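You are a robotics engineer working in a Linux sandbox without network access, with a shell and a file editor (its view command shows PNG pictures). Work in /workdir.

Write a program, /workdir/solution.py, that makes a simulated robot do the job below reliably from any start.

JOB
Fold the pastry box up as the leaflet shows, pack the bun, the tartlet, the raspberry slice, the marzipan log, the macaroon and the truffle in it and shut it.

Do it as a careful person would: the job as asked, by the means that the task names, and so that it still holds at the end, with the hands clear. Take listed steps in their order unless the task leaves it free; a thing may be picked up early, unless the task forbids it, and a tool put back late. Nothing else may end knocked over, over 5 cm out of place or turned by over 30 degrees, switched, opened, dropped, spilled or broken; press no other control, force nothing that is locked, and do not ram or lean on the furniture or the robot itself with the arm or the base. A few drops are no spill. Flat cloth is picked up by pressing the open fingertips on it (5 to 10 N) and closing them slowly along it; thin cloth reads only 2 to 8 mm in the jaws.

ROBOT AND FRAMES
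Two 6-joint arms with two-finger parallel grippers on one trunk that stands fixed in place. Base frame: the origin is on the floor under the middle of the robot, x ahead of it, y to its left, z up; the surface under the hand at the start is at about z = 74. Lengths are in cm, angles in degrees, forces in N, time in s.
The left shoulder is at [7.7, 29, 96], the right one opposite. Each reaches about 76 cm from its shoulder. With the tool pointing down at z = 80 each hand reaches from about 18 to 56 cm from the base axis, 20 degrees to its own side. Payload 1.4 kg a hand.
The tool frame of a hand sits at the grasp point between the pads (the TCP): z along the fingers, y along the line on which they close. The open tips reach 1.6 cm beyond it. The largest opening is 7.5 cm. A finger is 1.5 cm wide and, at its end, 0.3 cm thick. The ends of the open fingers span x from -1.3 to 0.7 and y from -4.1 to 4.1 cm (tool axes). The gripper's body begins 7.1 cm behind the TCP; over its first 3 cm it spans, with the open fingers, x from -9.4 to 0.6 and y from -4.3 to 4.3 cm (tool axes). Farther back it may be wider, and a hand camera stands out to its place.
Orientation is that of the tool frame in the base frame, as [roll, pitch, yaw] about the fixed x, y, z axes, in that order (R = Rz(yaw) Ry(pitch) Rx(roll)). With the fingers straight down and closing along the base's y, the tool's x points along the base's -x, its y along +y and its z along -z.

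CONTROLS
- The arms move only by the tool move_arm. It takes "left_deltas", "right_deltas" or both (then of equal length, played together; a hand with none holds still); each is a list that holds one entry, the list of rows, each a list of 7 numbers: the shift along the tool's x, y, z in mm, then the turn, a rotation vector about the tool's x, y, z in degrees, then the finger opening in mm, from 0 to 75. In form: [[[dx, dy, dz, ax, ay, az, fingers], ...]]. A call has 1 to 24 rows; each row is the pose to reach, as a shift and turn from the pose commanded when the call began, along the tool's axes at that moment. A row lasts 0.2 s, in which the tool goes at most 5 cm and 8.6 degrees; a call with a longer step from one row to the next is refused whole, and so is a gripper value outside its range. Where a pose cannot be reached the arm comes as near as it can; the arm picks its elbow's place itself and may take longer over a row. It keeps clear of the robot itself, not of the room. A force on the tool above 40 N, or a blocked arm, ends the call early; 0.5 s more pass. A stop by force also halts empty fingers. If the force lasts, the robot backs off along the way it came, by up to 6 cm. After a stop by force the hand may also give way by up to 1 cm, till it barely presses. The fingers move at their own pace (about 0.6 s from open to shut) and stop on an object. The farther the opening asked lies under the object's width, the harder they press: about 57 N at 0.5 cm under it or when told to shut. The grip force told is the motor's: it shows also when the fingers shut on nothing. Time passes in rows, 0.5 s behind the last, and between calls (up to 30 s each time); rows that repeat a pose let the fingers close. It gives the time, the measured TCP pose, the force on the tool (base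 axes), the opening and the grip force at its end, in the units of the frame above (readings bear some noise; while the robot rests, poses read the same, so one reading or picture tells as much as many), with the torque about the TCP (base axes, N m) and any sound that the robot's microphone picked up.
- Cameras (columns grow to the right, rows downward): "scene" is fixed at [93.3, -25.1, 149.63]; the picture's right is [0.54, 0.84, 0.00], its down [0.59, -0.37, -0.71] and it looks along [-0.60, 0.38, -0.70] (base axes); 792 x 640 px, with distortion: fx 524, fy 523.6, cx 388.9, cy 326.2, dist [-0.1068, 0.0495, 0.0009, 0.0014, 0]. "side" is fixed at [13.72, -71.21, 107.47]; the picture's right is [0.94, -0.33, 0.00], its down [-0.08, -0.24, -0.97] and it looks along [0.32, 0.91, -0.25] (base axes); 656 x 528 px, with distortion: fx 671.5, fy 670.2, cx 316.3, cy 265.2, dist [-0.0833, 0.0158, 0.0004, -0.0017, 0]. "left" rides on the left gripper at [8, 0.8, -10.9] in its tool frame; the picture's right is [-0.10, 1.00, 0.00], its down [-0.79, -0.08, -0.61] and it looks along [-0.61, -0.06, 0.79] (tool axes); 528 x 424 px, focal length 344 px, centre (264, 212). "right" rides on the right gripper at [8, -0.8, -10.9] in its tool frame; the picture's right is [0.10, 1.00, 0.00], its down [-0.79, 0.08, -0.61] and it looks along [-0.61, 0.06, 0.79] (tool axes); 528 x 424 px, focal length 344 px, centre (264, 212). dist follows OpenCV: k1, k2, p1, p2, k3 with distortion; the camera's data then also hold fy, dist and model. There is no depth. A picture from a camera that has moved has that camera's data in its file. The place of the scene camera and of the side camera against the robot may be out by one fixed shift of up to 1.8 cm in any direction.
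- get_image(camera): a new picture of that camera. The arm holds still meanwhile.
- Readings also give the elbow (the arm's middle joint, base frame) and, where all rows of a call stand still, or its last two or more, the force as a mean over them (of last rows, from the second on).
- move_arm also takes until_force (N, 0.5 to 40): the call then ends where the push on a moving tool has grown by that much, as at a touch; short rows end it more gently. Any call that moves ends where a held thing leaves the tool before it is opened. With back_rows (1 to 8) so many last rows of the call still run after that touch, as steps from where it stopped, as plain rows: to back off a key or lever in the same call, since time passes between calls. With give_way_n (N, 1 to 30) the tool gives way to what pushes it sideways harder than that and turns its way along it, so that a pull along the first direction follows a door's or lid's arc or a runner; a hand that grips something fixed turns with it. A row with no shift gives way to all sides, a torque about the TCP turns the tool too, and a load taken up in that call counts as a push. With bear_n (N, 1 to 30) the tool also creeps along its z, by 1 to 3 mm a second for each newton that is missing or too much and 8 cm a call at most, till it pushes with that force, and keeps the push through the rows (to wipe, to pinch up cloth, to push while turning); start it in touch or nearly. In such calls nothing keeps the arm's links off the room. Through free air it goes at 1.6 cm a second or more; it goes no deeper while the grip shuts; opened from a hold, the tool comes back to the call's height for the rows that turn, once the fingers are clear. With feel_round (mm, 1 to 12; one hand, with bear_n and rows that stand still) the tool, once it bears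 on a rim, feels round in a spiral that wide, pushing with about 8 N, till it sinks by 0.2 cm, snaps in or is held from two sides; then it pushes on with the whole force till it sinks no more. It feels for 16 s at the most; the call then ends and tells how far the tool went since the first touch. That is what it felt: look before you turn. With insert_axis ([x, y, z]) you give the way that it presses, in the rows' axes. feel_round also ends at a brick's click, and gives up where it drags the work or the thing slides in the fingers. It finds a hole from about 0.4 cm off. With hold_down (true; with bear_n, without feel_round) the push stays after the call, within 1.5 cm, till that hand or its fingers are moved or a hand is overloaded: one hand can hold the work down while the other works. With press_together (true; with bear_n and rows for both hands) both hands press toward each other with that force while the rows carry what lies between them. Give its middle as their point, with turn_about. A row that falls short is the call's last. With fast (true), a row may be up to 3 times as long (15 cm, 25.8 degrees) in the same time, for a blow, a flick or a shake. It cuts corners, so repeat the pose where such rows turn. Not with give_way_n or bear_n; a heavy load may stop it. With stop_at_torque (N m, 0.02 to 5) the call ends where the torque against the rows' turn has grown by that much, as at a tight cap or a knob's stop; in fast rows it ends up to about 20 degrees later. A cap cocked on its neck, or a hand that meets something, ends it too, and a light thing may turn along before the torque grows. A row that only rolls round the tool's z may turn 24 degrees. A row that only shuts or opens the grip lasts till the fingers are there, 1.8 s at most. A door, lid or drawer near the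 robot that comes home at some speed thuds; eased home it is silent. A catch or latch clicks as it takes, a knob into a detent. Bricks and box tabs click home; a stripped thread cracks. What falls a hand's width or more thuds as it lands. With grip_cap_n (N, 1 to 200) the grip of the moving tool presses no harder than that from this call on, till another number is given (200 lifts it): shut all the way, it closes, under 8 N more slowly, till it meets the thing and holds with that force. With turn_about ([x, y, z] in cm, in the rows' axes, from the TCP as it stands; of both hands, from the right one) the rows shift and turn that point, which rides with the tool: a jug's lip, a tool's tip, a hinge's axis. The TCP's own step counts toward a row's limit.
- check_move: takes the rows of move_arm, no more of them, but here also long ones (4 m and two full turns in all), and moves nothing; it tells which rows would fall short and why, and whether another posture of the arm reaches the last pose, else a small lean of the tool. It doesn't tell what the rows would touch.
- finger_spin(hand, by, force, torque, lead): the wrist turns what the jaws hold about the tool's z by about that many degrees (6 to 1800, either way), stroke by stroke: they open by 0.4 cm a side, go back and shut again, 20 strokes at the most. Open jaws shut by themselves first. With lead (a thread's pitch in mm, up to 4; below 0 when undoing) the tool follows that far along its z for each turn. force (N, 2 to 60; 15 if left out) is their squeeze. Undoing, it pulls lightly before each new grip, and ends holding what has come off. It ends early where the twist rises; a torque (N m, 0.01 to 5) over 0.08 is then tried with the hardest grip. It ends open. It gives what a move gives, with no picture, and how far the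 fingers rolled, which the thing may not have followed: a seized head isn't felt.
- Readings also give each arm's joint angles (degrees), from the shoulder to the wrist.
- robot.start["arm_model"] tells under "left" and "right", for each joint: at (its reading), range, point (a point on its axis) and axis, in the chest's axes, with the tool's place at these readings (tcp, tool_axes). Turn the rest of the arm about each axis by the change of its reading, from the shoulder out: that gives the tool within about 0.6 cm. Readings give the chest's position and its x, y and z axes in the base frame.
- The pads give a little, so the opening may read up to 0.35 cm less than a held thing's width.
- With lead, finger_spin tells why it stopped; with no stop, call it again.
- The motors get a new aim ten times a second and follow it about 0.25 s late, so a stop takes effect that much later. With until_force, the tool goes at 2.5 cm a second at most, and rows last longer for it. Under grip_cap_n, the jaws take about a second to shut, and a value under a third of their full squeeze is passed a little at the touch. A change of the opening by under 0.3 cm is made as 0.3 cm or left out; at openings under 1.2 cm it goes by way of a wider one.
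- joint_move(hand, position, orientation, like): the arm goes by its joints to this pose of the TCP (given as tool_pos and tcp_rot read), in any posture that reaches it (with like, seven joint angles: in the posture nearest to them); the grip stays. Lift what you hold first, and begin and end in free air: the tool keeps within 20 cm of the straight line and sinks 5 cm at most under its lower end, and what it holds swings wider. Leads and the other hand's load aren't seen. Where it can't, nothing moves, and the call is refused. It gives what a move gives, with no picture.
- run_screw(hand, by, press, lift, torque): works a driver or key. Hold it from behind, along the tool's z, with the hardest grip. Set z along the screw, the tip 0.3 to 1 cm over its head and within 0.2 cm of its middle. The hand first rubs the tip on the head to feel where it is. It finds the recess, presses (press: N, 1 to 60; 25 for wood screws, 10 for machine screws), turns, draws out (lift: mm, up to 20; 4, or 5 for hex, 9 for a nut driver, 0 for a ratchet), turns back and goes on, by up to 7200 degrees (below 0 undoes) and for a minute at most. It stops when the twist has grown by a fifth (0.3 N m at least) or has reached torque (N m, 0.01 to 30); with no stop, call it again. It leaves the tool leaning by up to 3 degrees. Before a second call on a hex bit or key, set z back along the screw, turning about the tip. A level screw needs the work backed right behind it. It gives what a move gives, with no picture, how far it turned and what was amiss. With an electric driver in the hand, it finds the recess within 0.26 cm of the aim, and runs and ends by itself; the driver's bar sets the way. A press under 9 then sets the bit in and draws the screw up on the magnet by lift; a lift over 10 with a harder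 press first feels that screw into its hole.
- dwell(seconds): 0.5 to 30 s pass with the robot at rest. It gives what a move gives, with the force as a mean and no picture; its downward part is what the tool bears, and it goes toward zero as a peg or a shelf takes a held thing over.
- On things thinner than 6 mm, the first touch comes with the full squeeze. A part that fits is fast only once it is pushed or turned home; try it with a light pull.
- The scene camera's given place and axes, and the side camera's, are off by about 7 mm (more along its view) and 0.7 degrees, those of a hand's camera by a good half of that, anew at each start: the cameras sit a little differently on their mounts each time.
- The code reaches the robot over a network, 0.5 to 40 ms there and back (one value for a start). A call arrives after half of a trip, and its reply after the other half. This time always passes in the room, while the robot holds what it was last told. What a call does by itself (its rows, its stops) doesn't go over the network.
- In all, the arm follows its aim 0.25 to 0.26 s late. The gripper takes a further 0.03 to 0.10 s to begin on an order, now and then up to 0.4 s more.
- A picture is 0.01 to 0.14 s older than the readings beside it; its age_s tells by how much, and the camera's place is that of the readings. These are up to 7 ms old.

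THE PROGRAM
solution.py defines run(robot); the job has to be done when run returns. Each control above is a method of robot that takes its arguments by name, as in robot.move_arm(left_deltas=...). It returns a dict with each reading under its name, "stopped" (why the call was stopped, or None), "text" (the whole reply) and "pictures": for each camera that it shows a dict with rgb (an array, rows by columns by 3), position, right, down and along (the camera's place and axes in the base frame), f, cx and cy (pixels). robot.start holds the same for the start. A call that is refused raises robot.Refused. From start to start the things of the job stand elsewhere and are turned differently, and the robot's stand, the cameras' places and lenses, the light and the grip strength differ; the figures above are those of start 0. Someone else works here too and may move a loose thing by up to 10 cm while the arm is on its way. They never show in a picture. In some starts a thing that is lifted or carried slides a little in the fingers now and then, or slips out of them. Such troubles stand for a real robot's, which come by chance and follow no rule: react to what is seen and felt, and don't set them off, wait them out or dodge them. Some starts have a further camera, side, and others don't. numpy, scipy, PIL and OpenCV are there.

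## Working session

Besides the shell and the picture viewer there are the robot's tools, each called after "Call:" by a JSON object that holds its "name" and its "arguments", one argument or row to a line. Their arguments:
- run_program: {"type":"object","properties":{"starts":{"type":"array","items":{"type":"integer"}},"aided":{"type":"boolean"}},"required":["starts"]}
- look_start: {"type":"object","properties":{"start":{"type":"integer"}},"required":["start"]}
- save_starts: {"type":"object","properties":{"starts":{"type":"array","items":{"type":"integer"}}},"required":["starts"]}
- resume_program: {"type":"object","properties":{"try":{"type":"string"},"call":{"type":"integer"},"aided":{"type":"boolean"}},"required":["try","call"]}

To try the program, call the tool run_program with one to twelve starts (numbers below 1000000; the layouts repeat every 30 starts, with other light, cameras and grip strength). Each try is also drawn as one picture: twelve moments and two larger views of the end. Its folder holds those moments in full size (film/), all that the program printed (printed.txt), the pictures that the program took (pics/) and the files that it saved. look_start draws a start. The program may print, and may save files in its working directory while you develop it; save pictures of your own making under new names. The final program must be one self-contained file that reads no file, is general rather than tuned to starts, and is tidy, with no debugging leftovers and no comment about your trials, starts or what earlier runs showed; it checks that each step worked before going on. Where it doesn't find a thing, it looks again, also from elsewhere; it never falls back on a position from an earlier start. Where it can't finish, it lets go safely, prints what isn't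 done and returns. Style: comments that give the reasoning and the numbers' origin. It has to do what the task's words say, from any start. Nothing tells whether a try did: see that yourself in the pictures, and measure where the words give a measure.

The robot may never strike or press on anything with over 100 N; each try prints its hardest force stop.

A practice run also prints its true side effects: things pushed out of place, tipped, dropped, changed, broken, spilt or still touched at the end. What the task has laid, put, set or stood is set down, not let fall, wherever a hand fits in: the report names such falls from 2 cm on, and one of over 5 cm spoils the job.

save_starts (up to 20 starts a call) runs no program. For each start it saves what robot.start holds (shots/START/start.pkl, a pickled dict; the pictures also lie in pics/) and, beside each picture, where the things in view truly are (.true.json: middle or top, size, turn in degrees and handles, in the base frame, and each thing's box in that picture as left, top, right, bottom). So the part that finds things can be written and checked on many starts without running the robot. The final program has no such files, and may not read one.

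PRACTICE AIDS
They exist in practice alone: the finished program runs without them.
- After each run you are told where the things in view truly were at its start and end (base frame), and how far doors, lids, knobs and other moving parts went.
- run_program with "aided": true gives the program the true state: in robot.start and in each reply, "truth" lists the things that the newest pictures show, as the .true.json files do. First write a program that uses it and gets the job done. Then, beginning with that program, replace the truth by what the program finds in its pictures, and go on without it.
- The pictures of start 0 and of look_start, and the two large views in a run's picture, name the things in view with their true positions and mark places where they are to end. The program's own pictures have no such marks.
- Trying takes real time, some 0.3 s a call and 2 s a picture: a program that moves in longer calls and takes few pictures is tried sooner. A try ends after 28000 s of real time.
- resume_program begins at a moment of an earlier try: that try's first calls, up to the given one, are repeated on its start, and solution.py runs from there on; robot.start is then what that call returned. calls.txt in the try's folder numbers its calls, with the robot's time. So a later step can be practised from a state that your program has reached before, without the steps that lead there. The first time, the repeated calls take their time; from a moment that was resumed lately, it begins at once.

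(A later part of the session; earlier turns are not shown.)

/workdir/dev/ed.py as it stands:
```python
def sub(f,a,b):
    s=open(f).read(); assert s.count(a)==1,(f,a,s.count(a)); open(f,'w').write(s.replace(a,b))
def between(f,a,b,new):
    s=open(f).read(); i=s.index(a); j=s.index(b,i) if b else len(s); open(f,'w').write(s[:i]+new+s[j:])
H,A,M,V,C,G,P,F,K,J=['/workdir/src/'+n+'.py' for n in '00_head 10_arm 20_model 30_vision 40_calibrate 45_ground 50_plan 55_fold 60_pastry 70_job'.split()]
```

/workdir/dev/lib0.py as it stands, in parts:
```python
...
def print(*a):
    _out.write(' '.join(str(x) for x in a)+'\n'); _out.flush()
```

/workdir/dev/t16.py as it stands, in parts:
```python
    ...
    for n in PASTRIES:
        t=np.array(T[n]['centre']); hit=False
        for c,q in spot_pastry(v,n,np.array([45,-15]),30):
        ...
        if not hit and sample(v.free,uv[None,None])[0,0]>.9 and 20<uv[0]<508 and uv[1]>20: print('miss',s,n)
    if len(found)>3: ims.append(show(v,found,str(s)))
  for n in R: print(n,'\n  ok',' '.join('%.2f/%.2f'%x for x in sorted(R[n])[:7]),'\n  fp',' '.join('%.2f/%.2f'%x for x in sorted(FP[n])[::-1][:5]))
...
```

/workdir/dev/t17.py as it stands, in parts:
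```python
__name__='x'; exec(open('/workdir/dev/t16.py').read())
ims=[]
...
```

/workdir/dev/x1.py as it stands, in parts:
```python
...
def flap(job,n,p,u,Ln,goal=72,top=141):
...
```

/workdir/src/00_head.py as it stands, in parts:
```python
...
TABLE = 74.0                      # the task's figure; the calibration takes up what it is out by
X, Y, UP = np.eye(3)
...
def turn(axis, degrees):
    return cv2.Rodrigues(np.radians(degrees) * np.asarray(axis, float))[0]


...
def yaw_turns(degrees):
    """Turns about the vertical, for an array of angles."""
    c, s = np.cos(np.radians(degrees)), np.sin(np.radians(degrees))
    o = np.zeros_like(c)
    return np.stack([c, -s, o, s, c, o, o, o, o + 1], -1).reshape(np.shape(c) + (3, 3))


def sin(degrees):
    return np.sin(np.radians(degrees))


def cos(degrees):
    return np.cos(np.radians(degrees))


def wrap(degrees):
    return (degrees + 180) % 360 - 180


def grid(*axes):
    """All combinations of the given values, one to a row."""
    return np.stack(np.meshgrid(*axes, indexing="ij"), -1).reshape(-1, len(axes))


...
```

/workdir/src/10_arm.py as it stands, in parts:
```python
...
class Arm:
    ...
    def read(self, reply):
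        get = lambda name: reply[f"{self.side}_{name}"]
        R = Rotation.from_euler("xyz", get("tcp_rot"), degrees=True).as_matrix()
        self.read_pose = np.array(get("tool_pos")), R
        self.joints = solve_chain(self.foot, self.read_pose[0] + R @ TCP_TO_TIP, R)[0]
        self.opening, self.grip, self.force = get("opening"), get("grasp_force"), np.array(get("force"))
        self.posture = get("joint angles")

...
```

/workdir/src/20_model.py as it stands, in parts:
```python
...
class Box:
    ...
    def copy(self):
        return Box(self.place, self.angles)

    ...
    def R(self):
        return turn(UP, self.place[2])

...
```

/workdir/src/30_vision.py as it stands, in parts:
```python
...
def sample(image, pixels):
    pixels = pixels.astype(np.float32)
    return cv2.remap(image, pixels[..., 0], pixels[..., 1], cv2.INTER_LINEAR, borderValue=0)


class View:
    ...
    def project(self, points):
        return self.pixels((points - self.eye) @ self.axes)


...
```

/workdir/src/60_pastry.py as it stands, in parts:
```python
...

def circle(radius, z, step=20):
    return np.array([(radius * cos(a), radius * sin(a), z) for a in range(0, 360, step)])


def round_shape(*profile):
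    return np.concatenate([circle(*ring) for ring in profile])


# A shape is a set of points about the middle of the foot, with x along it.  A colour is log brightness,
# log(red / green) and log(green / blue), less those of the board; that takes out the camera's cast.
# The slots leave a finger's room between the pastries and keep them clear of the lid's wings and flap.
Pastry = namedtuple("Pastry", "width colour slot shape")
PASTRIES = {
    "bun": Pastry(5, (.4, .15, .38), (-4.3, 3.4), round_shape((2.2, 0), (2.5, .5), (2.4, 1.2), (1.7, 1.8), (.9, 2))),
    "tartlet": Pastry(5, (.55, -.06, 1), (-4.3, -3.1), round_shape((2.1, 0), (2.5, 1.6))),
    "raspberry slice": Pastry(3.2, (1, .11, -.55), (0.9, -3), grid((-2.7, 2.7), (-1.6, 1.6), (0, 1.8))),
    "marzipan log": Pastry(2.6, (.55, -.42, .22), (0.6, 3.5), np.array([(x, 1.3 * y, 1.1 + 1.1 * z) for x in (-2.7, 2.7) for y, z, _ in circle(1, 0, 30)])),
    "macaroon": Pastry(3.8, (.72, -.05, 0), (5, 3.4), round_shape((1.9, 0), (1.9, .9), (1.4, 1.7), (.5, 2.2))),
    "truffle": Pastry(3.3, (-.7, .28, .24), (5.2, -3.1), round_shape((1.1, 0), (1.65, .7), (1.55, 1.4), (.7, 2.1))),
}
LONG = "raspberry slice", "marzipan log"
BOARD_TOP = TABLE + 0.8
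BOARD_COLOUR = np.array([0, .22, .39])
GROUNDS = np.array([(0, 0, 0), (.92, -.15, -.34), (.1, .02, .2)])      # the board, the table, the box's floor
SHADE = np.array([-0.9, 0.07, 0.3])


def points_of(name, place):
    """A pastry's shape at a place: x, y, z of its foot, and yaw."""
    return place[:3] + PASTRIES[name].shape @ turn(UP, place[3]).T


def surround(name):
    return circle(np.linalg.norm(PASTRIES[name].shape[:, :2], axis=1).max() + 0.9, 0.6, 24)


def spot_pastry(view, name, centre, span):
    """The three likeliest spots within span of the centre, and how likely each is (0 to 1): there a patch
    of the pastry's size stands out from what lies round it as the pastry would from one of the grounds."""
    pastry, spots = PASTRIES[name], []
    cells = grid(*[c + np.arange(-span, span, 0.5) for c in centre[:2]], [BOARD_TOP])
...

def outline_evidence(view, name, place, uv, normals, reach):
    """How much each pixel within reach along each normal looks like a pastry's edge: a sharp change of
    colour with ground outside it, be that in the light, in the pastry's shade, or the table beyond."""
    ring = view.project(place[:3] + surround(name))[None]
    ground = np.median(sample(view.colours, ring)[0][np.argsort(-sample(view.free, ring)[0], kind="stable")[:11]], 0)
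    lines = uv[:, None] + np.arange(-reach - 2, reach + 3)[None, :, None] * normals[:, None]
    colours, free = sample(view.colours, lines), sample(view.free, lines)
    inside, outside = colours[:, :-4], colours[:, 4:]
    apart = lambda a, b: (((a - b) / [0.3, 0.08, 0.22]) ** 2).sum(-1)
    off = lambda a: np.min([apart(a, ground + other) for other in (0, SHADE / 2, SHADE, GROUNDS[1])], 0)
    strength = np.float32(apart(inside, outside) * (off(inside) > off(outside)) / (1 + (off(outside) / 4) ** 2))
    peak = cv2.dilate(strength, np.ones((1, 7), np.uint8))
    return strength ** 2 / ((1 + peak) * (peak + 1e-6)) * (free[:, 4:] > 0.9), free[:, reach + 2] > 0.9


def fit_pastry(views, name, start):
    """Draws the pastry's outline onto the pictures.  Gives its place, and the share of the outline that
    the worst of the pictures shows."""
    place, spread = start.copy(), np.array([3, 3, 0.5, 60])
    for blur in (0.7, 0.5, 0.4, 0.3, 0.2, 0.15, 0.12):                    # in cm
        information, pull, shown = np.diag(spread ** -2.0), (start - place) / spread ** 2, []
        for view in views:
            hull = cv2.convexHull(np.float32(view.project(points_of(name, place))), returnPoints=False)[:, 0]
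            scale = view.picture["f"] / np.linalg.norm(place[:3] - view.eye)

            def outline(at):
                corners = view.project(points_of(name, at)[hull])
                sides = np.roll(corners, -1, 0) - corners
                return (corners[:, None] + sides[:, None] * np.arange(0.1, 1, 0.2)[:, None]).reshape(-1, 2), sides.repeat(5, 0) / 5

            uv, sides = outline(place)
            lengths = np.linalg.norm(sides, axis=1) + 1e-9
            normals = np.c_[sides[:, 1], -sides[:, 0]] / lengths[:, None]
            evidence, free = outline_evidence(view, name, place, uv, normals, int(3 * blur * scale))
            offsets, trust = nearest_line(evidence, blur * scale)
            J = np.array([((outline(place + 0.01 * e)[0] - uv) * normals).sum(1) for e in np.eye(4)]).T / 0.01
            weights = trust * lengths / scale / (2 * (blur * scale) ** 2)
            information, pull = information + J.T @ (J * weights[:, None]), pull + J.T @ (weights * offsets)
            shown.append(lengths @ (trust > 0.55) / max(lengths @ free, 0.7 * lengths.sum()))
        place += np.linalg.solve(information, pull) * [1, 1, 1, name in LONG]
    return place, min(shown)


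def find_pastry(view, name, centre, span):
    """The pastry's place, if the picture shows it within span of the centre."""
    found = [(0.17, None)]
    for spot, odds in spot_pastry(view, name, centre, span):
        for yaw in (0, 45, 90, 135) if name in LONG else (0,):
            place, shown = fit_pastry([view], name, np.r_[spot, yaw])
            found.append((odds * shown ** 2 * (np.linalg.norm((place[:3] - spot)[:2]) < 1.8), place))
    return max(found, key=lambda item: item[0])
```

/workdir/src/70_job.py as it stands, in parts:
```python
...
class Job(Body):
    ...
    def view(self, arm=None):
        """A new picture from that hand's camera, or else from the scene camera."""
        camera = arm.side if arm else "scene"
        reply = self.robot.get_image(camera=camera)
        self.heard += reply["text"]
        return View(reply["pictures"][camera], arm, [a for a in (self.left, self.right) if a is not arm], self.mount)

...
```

View /tmp/m.png

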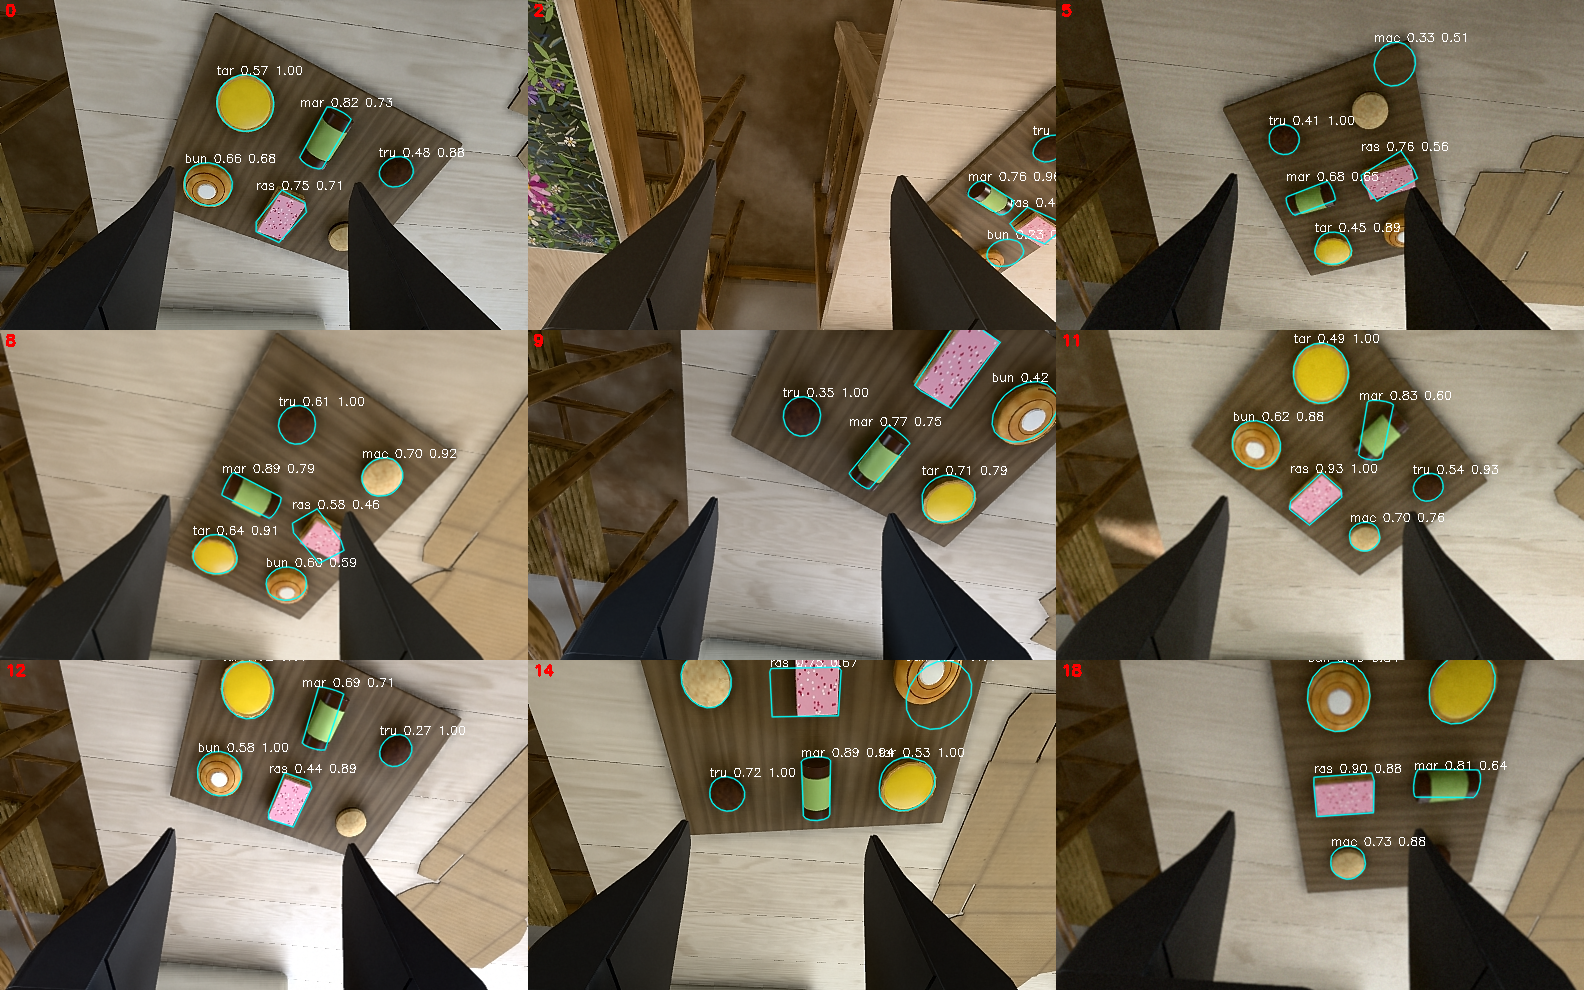

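```bash
cd /workdir; python - <<'E'
exec(open('/workdir/dev/ed.py').read())
between(K,'def circle','def outline_evidence','''def circle(radius, z, step=20):
    return np.array([(radius * cos(a), radius * sin(a), z) for a in range(0, 360, step)])


# A pastry has points that span its shape, points on its top with their colours, and points round it,
# all from the middle of its foot with x along it.  A colour is log brightness, log(red / green) and
# log(green / blue), less those of the board, which takes out the camera's cast.
Pastry = namedtuple("Pastry", "width slot shape skin colours ring")


def round_pastry(colour, slot, *profile):
    radius = max(r for r, _ in profile)
    return Pastry(2 * radius, slot, np.concatenate([circle(*ring) for ring in profile]),
                  np.r_[circle(0.45 * radius, 1.9, 60), circle(0.75 * radius, 1.6, 30)], np.array(colour), circle(radius + 0.7, 1.3, 24))


def long_pastry(colour, ends, slot, section):
    """5.4 cm long, with the given cross section."""
    half, top = section.max(0)[:2]
    skin = grid((-2.25, -1.2, -0.4, 0.4, 1.2, 2.25), np.array([-0.65, 0, 0.65]) * half, [0.9 * top])
    ring = np.r_[grid((-2.2, -1.1, 0, 1.1, 2.2), (-half - 0.7, half + 0.7), [1.5]), grid((-3.4, 3.4), (-1, 0, 1), [1.5])]
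    return Pastry(2 * half, slot, np.array([(x, y, z) for x in (-2.7, 2.7) for y, z, _ in section]),
                  skin, np.where(abs(skin[:, :1]) > 2, ends, colour), ring)


PINK, CHOCOLATE = (1, .11, -.55), (-.7, .28, .2)
# The slots leave a finger's room between the pastries, and keep them clear of the lid's wings and flap.
PASTRIES = {
    "bun": round_pastry((.4, .15, .38), (-4.3, 3.4), (2.2, 0), (2.5, .5), (2.4, 1.2), (1.7, 1.8), (.9, 2)),
    "tartlet": round_pastry((.55, -.06, 1), (-4.3, -3.1), (2.1, 0), (2.5, 1.6)),
    "raspberry slice": long_pastry(PINK, PINK, (0.9, -3), grid((-1.6, 1.6), (0, 1.8), [0])),
    "marzipan log": long_pastry((.55, -.42, .22), CHOCOLATE, (0.6, 3.5), (circle(1, 0, 30) + Y) * [1.3, 1.1, 0]),
    "macaroon": round_pastry((.8, -.05, -.05), (5, 3.4), (1.9, 0), (1.9, .9), (1.4, 1.7), (.5, 2.2)),
    "truffle": round_pastry(CHOCOLATE, (5.2, -3.1), (1.1, 0), (1.65, .7), (1.55, 1.4), (.7, 2.1)),
}
LONG = "raspberry slice", "marzipan log"
BOARD_TOP = TABLE + 0.8
BOARD_COLOUR = np.array([0, .22, .39])
GROUNDS = np.array([(0, 0, 0), (.92, -.15, -.34), (.1, .02, .2)])      # the board, the table, the box's floor
SHADE = np.array([-0.9, 0.07, 0.3])


def points_of(name, place):
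    """A pastry's shape at a place: x, y, z of its foot, and yaw."""
    return place[:3] + PASTRIES[name].shape @ turn(UP, place[3]).T


def likeness(view, name, places):
    """For each place, 0 to 1: how far the top stands out from what lies round it as that pastry's would
    from one of the grounds.  The board is the likeliest."""
    pastry, turns = PASTRIES[name], yaw_turns(-places[:, 3])
    skin, ring = (view.project(places[:, None, :3] + points @ turns) for points in (pastry.skin, pastry.ring))
    clear = sample(view.free, ring).mean(1) * sample(view.free, skin).mean(1)
    skin, ring = sample(view.colours, skin), sample(view.colours, ring)
    ground, main, scores = np.median(ring, 1)[:, None], np.median(pastry.colours.reshape(-1, 3), 0), []
    for other, odds in zip(GROUNDS, (1, 0.7, 0.7)):
        def like(patch, colour):
            slack = np.array([0.4, 0.075, 0.2]) + abs(colour) * [0.1, 0.15, 0.25]         # glare washes colours out
            return np.exp(-0.5 * (((patch - ground - colour + other) / slack) ** 2).sum(2)).mean(1)

        cast = ((ground[:, 0] - BOARD_COLOUR - other)[:, 1:] / [0.15, 0.3]) ** 2
        scores.append(odds * (like(skin, pastry.colours) - like(ring, main)) * np.exp(-0.5 * cast.sum(1)) * clear)
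    return np.max(scores, 0)


''')
between(K,'def find_pastry',None,'''def find_pastry(view, name, centre, span):
    """How sure the picture is (0 to 1) to show the pastry within span of the centre, and its place."""
    long, found = name in LONG, [(0, None)]
    places = grid(*[c + np.arange(-span, span, 0.7) for c in centre[:2]], [BOARD_TOP], range(0, 180, 45) if long else [0])
    places = places[sample(view.free, view.project(places[:, :3] + UP)[:, None])[:, 0] > 0.9]
    scores = likeness(view, name, places) if len(places) else [0]
    while len(found) < 4 and max(scores) > 0.08:
        near = places[scores.argmax()] + grid(*[np.linspace(-1, 1, 9)] * 2, [0], range(-30, 31, 6) if long else [0])
        odds = likeness(view, name, near)
        start = near[odds.argmax()]
        place, shown = fit_pastry([view], name, start)
        found.append((odds.max() * shown, place))
        scores[np.linalg.norm((places - start)[:, :2], axis=1) < 3.5] = 0
    return max(found, key=lambda item: item[0])


''')
sub(K,'ring = view.project(place[:3] + surround(name))[None]','ring = view.project(place[:3] + PASTRIES[name].ring @ turn(UP, place[3]).T)[None]')
sub(K,'spread = start.copy(), np.array([3, 3, 0.5, 60])','spread = start.copy(), np.array([0.7, 0.7, 0.5, 10])')
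sub(K,'(0.7, 0.5, 0.4, 0.3, 0.2, 0.15, 0.12):                    # in cm','(0.4, 0.3, 0.25, 0.2, 0.15, 0.12):                        # in cm')
between('/workdir/dev/t16.py',"        t=np.array(T[n]['centre']); hit","    if len(found)",'''        t=np.array(T[n]['centre']); uv=v.project(t); q,p=find_pastry(v,n,np.array([45,-15]),30); vis=sample(v.free,v.project(t+circle(3.5,0))[None]).min()>.9
        if q and np.linalg.norm((p[:3]-t)[:2])<4.5:
            found[n]=(p,f'{q:.2f}')
            if vis: R[n].append((q,wrap(2*(p[3]-T[n]['yaw']))/2*(n in LONG)))
        else:
            FP[n].append((q,s))
            if vis: print('miss',s,n)
''')
E
time python dev/t16.py
```

```text
miss 5 macaroon
bun 
  ok 0.27/-0.00 0.29/0.00 0.31/0.00 0.34/-0.00 0.37/0.00 0.48/0.00 0.50/0.00 
  fp 0.11/16.00 0.07/15.00 0.07/21.00 0.07/5.00 0.07/24.00
tartlet 
  ok 0.13/0.00 0.20/0.00 0.39/0.00 0.44/0.00 0.46/0.00 0.56/-0.00 0.57/0.00 
  fp 0.00/28.00 0.00/26.00 0.00/24.00 0.00/21.00 0.00/17.00
raspberry slice 
  ok 0.39/-1.69 0.40/-2.00 0.41/5.10 0.55/4.63 0.67/3.01 0.70/1.04 0.82/-1.54 
  fp 0.00/28.00 0.00/27.00 0.00/24.00 0.00/21.00 0.00/17.00
marzipan log 
  ok 0.14/-75.93 0.23/2.33 0.27/-20.62 0.29/-1.72 0.32/0.81 0.37/-1.87 0.42/-1.34 
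  fp 0.08/26.00 0.00/28.00 0.00/27.00 0.00/24.00 0.00/21.00
macaroon 
  ok 0.42/0.00 0.55/-0.00 0.57/0.00 0.64/0.00 
  fp 0.27/5.00 0.24/26.00 0.15/0.00 0.15/25.00 0.12/1.00
truffle 
  ok 0.31/0.00 0.38/-0.00 0.39/0.00 0.40/0.00 0.40/0.00 0.52/0.00 0.62/-0.00 
  fp 0.05/17.00 0.05/16.00 0.05/23.00 0.00/28.00 0.00/27.00
real	0m13.211s
user	0m11.706s
sys	0m0.431s
```

View /tmp/m.png

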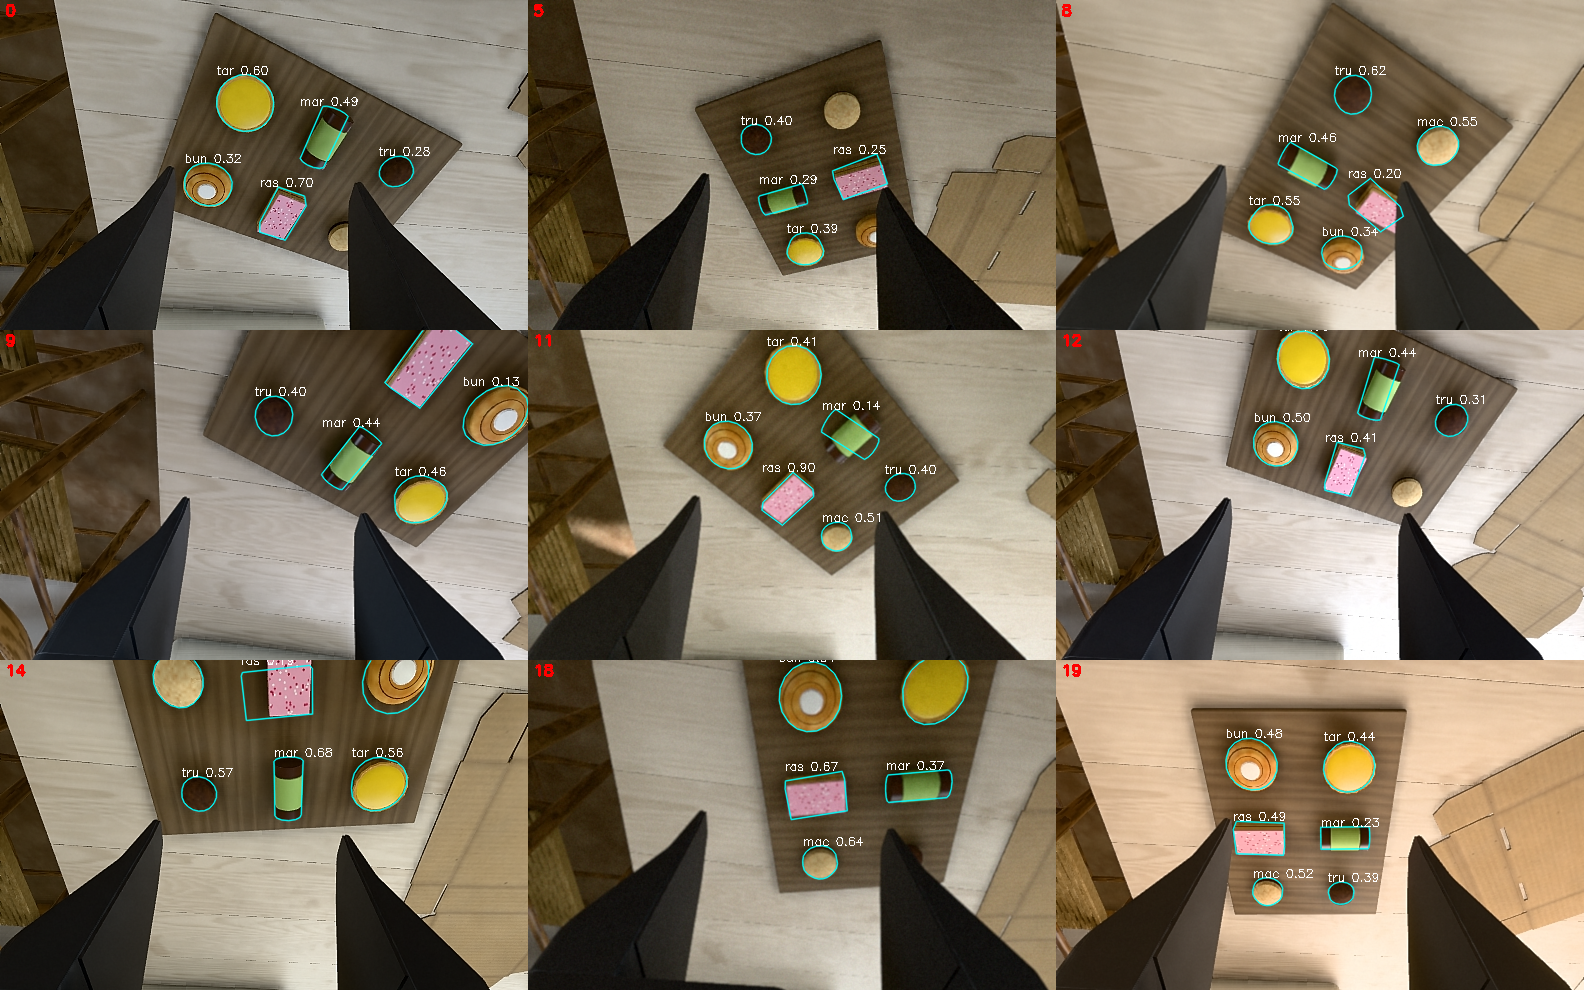

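```bash
cd /workdir; wc -l src/*.py; cat src/00_head.py src/10_arm.py
```

```text
   72 src/00_head.py
  268 src/10_arm.py
  142 src/20_model.py
  261 src/30_vision.py
   60 src/40_calibrate.py
   67 src/45_ground.py
   80 src/50_plan.py
  474 src/55_fold.py
  126 src/60_pastry.py
  337 src/70_job.py
 1887 total
"""Fold the pastry box, pack six pastries in it and shut it.

Units are cm, degrees, N and N m.  A hand's pose is that of the point midway between the ends of its
fingertips, in the base frame, as corrected by the calibration that the program makes at its start.
"""
import re
from collections import namedtuple
from contextlib import suppress

import cv2
import numpy as np
from scipy.ndimage import distance_transform_edt
from scipy.sparse import coo_matrix
from scipy.sparse.csgraph import dijkstra
from scipy.spatial.transform import Rotation

TABLE = 74.0                      # the task's figure; the calibration takes up what it is out by
X, Y, UP = np.eye(3)
DOWN = np.diag([-1.0, 1.0, -1.0])  # the tool's axes with the fingers straight down


class Trouble(Exception):
    """A step went wrong in a way that another attempt may mend."""


class GiveUp(Exception):
    """The job can't be finished."""


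def unit(v):
    v = np.asarray(v, float)
    return v / np.linalg.norm(v)


def turn(axis, degrees):
    return cv2.Rodrigues(np.radians(degrees) * np.asarray(axis, float))[0]


def turn_vector(R):
    return Rotation.from_matrix(R).as_rotvec(degrees=True)


def yaw_turns(degrees):
    """Turns about the vertical, for an array of angles."""
    c, s = np.cos(np.radians(degrees)), np.sin(np.radians(degrees))
    o = np.zeros_like(c)
    return np.stack([c, -s, o, s, c, o, o, o, o + 1], -1).reshape(np.shape(c) + (3, 3))


def sin(degrees):
    return np.sin(np.radians(degrees))


def cos(degrees):
    return np.cos(np.radians(degrees))


def wrap(degrees):
    return (degrees + 180) % 360 - 180


def grid(*axes):
    """All combinations of the given values, one to a row."""
    return np.stack(np.meshgrid(*axes, indexing="ij"), -1).reshape(-1, len(axes))


def pointing_down(closing):
    """The tool's axes with the fingers straight down, closing along the given level direction."""
    y = unit(closing)
    return np.column_stack([np.cross(y, -UP), y, -UP])


# ---------------------------------------------------------------------------------------- the arms

# Link sizes are those of the robot's arm model.  The arm is a turret, three parallel pitch joints
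# and a two-joint wrist; the fingertips lie 4.4 cm off the last joint's axis.
UPPER_ARM, FOREARM, WRIST_DROP = 26.4, np.array([24.5, 0, 6.0]), 7.4
WRIST_TO_TIP = np.array([4.4, 0, 18.23])
TCP_TO_TIP = np.array([0, 0, 1.6])
STRETCH = 51.3                                         # shoulder to pitch joint, just short of straight
RANGE = np.array([[-140, -88, -88, -178, -88, -118], [140, 118, 85, -4, 88, 118.0]])
PLATFORM = 15, 93                                      # its front edge (x) and its top (z)
STIFFNESS = np.array([80, 80, 80, 10, 10, 10.0])       # N m/rad: joint lag against the force read

# The left hand's camera in the tool frame (from the tips); the right one is its mirror image.
CAMERA_PLACE = np.array([8.01, 0.79, -12.54])
CAMERA_AXES = np.array([[-.0975, .9952, 0], [-.7869, -.077, -.6122], [-.6093, -.0598, .7907]]).T

# What the calibration seeks, and how large each part is apt to be: six joint offsets, a shift of
# the arm's foot, and a shift and a turn of the camera on its mount.
CALIBRATION_SPREAD = np.array([.5, .7, .7, 3, 2, 4, 1.5, 1.5, .8, .4, .4, .4, .4, .4, .4])

# A pose to reach with an opening in cm, and the force (acting at a point) and moment that the hand
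# is to exert there.
Step = namedtuple("Step", "tip R opening force at moment", defaults=(None, None, None))


def chain(foot, q):
    """Tip pose, joint axes and points on them, for the joint angles q."""
    R = turn(UP, q[0])
    p = foot + R @ (2 * X)
    axes, points = [UP], [foot]
    for angle, link in zip(q[1:4], (UPPER_ARM * UP, FOREARM, -WRIST_DROP * UP)):
        axes.append(R[:, 1])
        points.append(p)
        R = R @ turn(Y, angle)
        p = p + R @ link
    axes.append(R[:, 0])
    R = R @ turn(X, q[4])
    axes.append(R[:, 2])
    R = R @ turn(UP, q[5]) @ DOWN
    return p + R @ WRIST_TO_TIP, R, np.array(axes), np.array(points + [p, p])


def solve_chain(foot, tip, R):
    """Joint angles for tip poses (arrays of them, too) and the stretch that they ask of the arm."""
    w = tip - R @ WRIST_TO_TIP - foot
    turret = np.degrees(np.arctan2(w[..., 1], w[..., 0]))
    M = yaw_turns(-turret) @ R @ DOWN
    pitch = np.degrees(np.arctan2(M[..., 0, 2], M[..., 2, 2]))
    sway = np.degrees(np.arcsin(np.clip(-M[..., 1, 2], -1, 1)))
    spin = np.degrees(np.arctan2(M[..., 1, 0], M[..., 1, 1]))
    out = np.hypot(w[..., 0], w[..., 1]) - 2 + WRIST_DROP * sin(pitch)
    up = w[..., 2] + WRIST_DROP * cos(pitch)
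    stretch, fore = np.hypot(out, up), np.linalg.norm(FOREARM)
    bend = np.arccos(np.clip((stretch ** 2 - UPPER_ARM ** 2 - fore ** 2) / (2 * UPPER_ARM * fore), -1, 1))
    shoulder = np.degrees(np.arctan2(out, up) - np.arctan2(fore * np.sin(bend), UPPER_ARM + fore * np.cos(bend)))
    elbow = np.degrees(bend - np.arctan2(FOREARM[0], FOREARM[2]))
    return np.stack([turret, shoulder, elbow, pitch - shoulder - elbow, sway, spin], -1), stretch


class Arm:
    """One arm: its readings, its calibration and the pose that it was last told."""

    def __init__(self, side, start):
        self.side = side
        sign = 1 if side == "left" else -1
        self.foot = np.array([6, 30 * sign, 95.99])
        self.camera_place = CAMERA_PLACE * [1, sign, 1]
        self.camera_axes = CAMERA_AXES * np.outer([1, sign, 1], [sign, 1, 1])
        self.calibration = np.zeros(15)
        self.read(start)
        self.aim, self.sure = self.read_pose, True        # the last command, and whether it is known exactly
        self.aim_opening = min(self.opening, 7.5)

    def read(self, reply):
        get = lambda name: reply[f"{self.side}_{name}"]
        R = Rotation.from_euler("xyz", get("tcp_rot"), degrees=True).as_matrix()
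        self.read_pose = np.array(get("tool_pos")), R
        self.joints = solve_chain(self.foot, self.read_pose[0] + R @ TCP_TO_TIP, R)[0]
        self.opening, self.grip, self.force = get("opening"), get("grasp_force"), np.array(get("force"))
        self.posture = get("joint angles")

    def pose(self, joints=None, calibration=None):
        c = self.calibration if calibration is None else calibration
        return chain(self.foot + c[6:9], (self.joints if joints is None else joints) + c[:6])[:2]

    def camera(self, joints=None, calibration=None):
        c = self.calibration if calibration is None else calibration
        tip, R = self.pose(joints, c)
        return tip + R @ (self.camera_place + c[9:12]), R @ turn(c[12:], 1) @ self.camera_axes

    def parts(self):
        """Corners of convex bodies that cover the arm: two fingers (wedges), the hand, the links."""
        tip, R, _, joints = chain(self.foot + self.calibration[6:9], self.joints + self.calibration[:6])
        finger = np.array([(.7, 0, 0), (-.6, 0, 0), (.7, .3, 0), (-.6, .3, 0), (.7, 0, -8.6), (.7, 2.8, -8.6),
                           (.7, 2.8, -6.9), (-9.4, 0, -6.9), (-9.4, 2.8, -6.9)]) + self.opening / 2 * Y
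        hand = [finger, finger * [1, -1, 1], grid((-9.4, 1), (-5, 5), (-18, -8.6)), grid((0, 10), (-3, 3), (-16, -10))]
        link = grid(*[(-3.5, 3.5)] * 3)
        return [tip + part @ R.T for part in hand] + [np.r_[a + link, b + link] for a, b in zip(joints[1:4], joints[2:5])]

    def joints_for(self, tip, R):
        q, stretch = solve_chain(self.foot + self.calibration[6:9], tip, R)
        return q - self.calibration[:6], stretch

    def margin(self, tip, R):
        """How far poses lie within the arm's range, in degrees (1 cm of stretch or of room counts as 4)."""
        q, stretch = self.joints_for(tip, R)
        low, high = self.limits()
        return np.minimum(4 * np.minimum(STRETCH - stretch, self.room(tip, R, q)), np.minimum(q - low, high - q).min(-1))

    def room(self, tip, R, q):
        """The room that the controller has left between the hand and the platform under the shoulders.
        The balls are those that match the answers of check_move."""
        wrist, pitch = tip - R @ WRIST_TO_TIP, q[..., 1:4].sum(-1)
        joint = wrist + WRIST_DROP * np.stack([sin(pitch) * cos(q[..., 0]), sin(pitch) * sin(q[..., 0]), cos(pitch)], -1)
        balls = [(wrist, 7), (joint, 7), (tip + R @ self.camera_place, 5)] + [(tip + R @ [-4.4, y, -10], 6) for y in (4, -4)]
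        return np.min([np.minimum(np.hypot(np.maximum(p[..., 0] - PLATFORM[0], 0), np.maximum(p[..., 2] - PLATFORM[1], 0)),
                                  np.linalg.norm((p - self.foot)[..., :2], axis=-1) - 5) - radius for p, radius in balls], 0)

    def limits(self):
        """The stops hold for the true angles, and the controller minds them in the read ones."""
        return RANGE[0] - np.minimum(self.calibration[:6], 0), RANGE[1] - np.maximum(self.calibration[:6], 0)

    def strain(self, step):
        """How far a step's force puts the command from the hand.  At about 1 the arm counts as blocked."""
        (p, R), (p0, R0) = self.command(step), self.command(step._replace(force=None))
        return max(np.linalg.norm(p - p0) / 15, np.linalg.norm(turn_vector(R @ R0.T)) / 28)

    def nearest_joints(self, tip, R):
        """Joint angles within range for a pose.  High up, a hand that leans inward has to come more upright."""
        (low, high), across = self.limits(), unit(np.cross(tip - self.foot, UP))
        for tilt in range(0, 46, 2):
            q = self.joints_for(tip, turn(across, tilt) @ R)[0]
            if q[3] < -60 or self.margin(tip, turn(across, tilt) @ R) > 1.5:
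                break
        return np.clip(q, low + 1, high - 1)

    def command(self, step):
        """The TCP pose to ask for.  The joints are springs, so a force is had by aiming each joint
        beyond its place by the torque that the force needs there."""
        q = self.joints_for(step.tip, step.R)[0] if step.force is not None and step.force.any() else self.nearest_joints(step.tip, step.R)
        if step.force is not None:
            _, _, axes, points = chain(self.foot + self.calibration[6:9], q + self.calibration[:6])
            at = step.tip if step.at is None else step.at
            torque = np.cross(axes, at - points) @ step.force / 100
            if step.moment is not None:
                torque = torque + axes @ step.moment
            q = q + np.degrees(torque / STIFFNESS)
        return self.tcp_pose(q)

    def tcp_pose(self, q):
        tip, R = chain(self.foot, np.clip(q, RANGE[0] + 0.5, RANGE[1] - 0.5))[:2]
        return tip - R @ TCP_TO_TIP, R

    def rows(self, commands, pace):
        """Commands (place, axes, opening) cut into rows; a pace of 1 is just under the limit of 5 cm and
        8.6 degrees a row."""
        (p0, R0), rows = self.aim, []
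        for p, R, opening in commands:
            change = turn_vector(R0.T @ R)
            count = int(max(np.linalg.norm(p - p0) / 4.7, np.linalg.norm(change) / 8.2) / pace) + 1
            for share in np.arange(1, count + 1) / count:
                axes = R0 @ turn(change, share)
                rows.append((*self.tcp_pose(solve_chain(self.foot, p0 + (p - p0) * share + axes @ TCP_TO_TIP, axes)[0]), opening))
            p0, R0 = p, R
        return rows

    def deltas(self, rows):
        p0, R0 = self.aim
        return [[*map(float, 10 * R0.T @ (p - p0)), *map(float, turn_vector(R0.T @ R)), float(np.clip(10 * opening, 0, 75))]
                for p, R, opening in rows]


class Body:
    """Both arms, and the calls that move them."""

    def __init__(self, robot):
        self.robot = robot
        self.left, self.right = Arm("left", robot.start), Arm("right", robot.start)
        self.heard = ""

    def take(self, reply):
        self.left.read(reply)
        self.right.read(reply)
        self.heard += reply["text"]
        return reply

    def stopped(self, moving, before):
        """A stop sets both arms' commands to where the hands were at that moment."""
        for arm in (self.left, self.right):
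            arm.aim, arm.sure = arm.read_pose if arm is moving else before[arm], False

    def move(self, arm, steps, pace=0.7, carrying=False, along=(), **options):
        """Runs one arm through the steps, and the other one through a few `along` with it.  A stop or a
        pose out of reach is Trouble.  The robot also stops when card merely slides between the fingers;
        that counts only while `carrying`."""
        other = self.right if arm is self.left else self.left
        plans = {a: a.rows([(*a.command(step), step.opening) for step in todo], pace) for a, todo in ((arm, steps), (other, along)) if todo}
        kept = plans[other][-1][:2] if along else other.aim
        for _ in range(8):
            while plans[arm]:
                count, before = min(len(plans[arm]), 24), {a: a.read_pose for a in (arm, other)}
                parts = {a: (rows + rows[-1:] * count)[:count] for a, rows in plans.items()}
                try:
                    reply = self.take(self.robot.move_arm(**{a.side + "_deltas": [a.deltas(rows)] for a, rows in parts.items()}, **options))
                except self.robot.Refused as refusal:
                    raise Trouble(refusal)
                for a, rows in parts.items():
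                    a.aim, a.aim_opening = rows[-1][:2], rows[-1][2]
                if reply["stopped"]:
                    break
                if "out of reach" in reply["text"]:
                    arm.aim, arm.sure = arm.read_pose, False
                    raise Trouble(f"the {arm.side} hand fell short of a pose")
                plans = {arm: plans[arm][24:]}
            else:
                return
            self.stopped(arm, before)
            slipped = re.search(r"in row (\d+).*left the tool", reply["stopped"])
            if carrying or not slipped:
                break
            again = other.rows([(*kept, other.aim_opening)], 1)
            rest = plans[arm][int(slipped[1]) - 1:]
            plans = {arm: arm.rows(rest + rest[-1:] * (len(again) - len(rest)), 1), other: again}
        raise Trouble(reply["stopped"])

    def anchor(self, arm):
        """Moves are counted from the last command, which a stop leaves known to half a centimetre only.
        A joint move names its pose outright, and so makes it exact again.  Only in free air."""
        place, R = arm.aim
        try:
            reply = self.take(self.robot.joint_move(hand=arm.side, position=place.tolist(), like=arm.posture,
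                                                    orientation=Rotation.from_matrix(R).as_euler("xyz", degrees=True).tolist()))
            arm.sure = not reply["stopped"]
        except self.robot.Refused:
            arm.aim = arm.read_pose

    def settle(self, arm, step):
        """Friction leaves the wrist joints up to 2 degrees short.  Aiming as far beyond brings them
        home, and the same friction then keeps them there."""
        goal = arm.joints_for(step.tip, step.R)[0]
        if np.linalg.norm(arm.pose()[0] - step.tip) > 0.25 or abs(goal - arm.joints).max() > 1:
            beyond = Step(*arm.pose(goal + np.clip(goal - arm.joints, -3, 3)), step.opening)
            self.move(arm, [beyond] * 3 + [step])

    def wait(self, seconds):
        before = {arm: arm.read_pose for arm in (self.left, self.right)}
        reply = self.take(self.robot.dwell(seconds=seconds))
        if reply["stopped"]:
            self.stopped(None, before)
            raise Trouble(reply["stopped"])

    def travel(self, arm, goal, height, **options):
        """To a pose by way of a safe height over the table.  The wrist joints go straight to their
        new angles, so that the last one unwinds the way that it can."""
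        (tip, R), level = arm.pose(), TABLE + height
        over = lambda p: np.array([p[0], p[1], max(p[2], level)])
        q0, q1 = arm.nearest_joints(over(tip), R), arm.nearest_joints(over(goal.tip), goal.R)
        count = int(max(np.abs(q1 - q0).max() / 5.5, np.linalg.norm(goal.tip - tip) / 3.5)) + 1
        steps = [Step(*arm.pose(q0), arm.aim_opening)]
        if not arm.sure:
            self.move(arm, steps)
            self.anchor(arm)
        for share in np.arange(1, count + 1) / count:
            p, R = arm.pose(q0 + (q1 - q0) * share)
            steps.append(Step(over(p), R, goal.opening))
        self.move(arm, steps + [goal], pace=1, **options)
```

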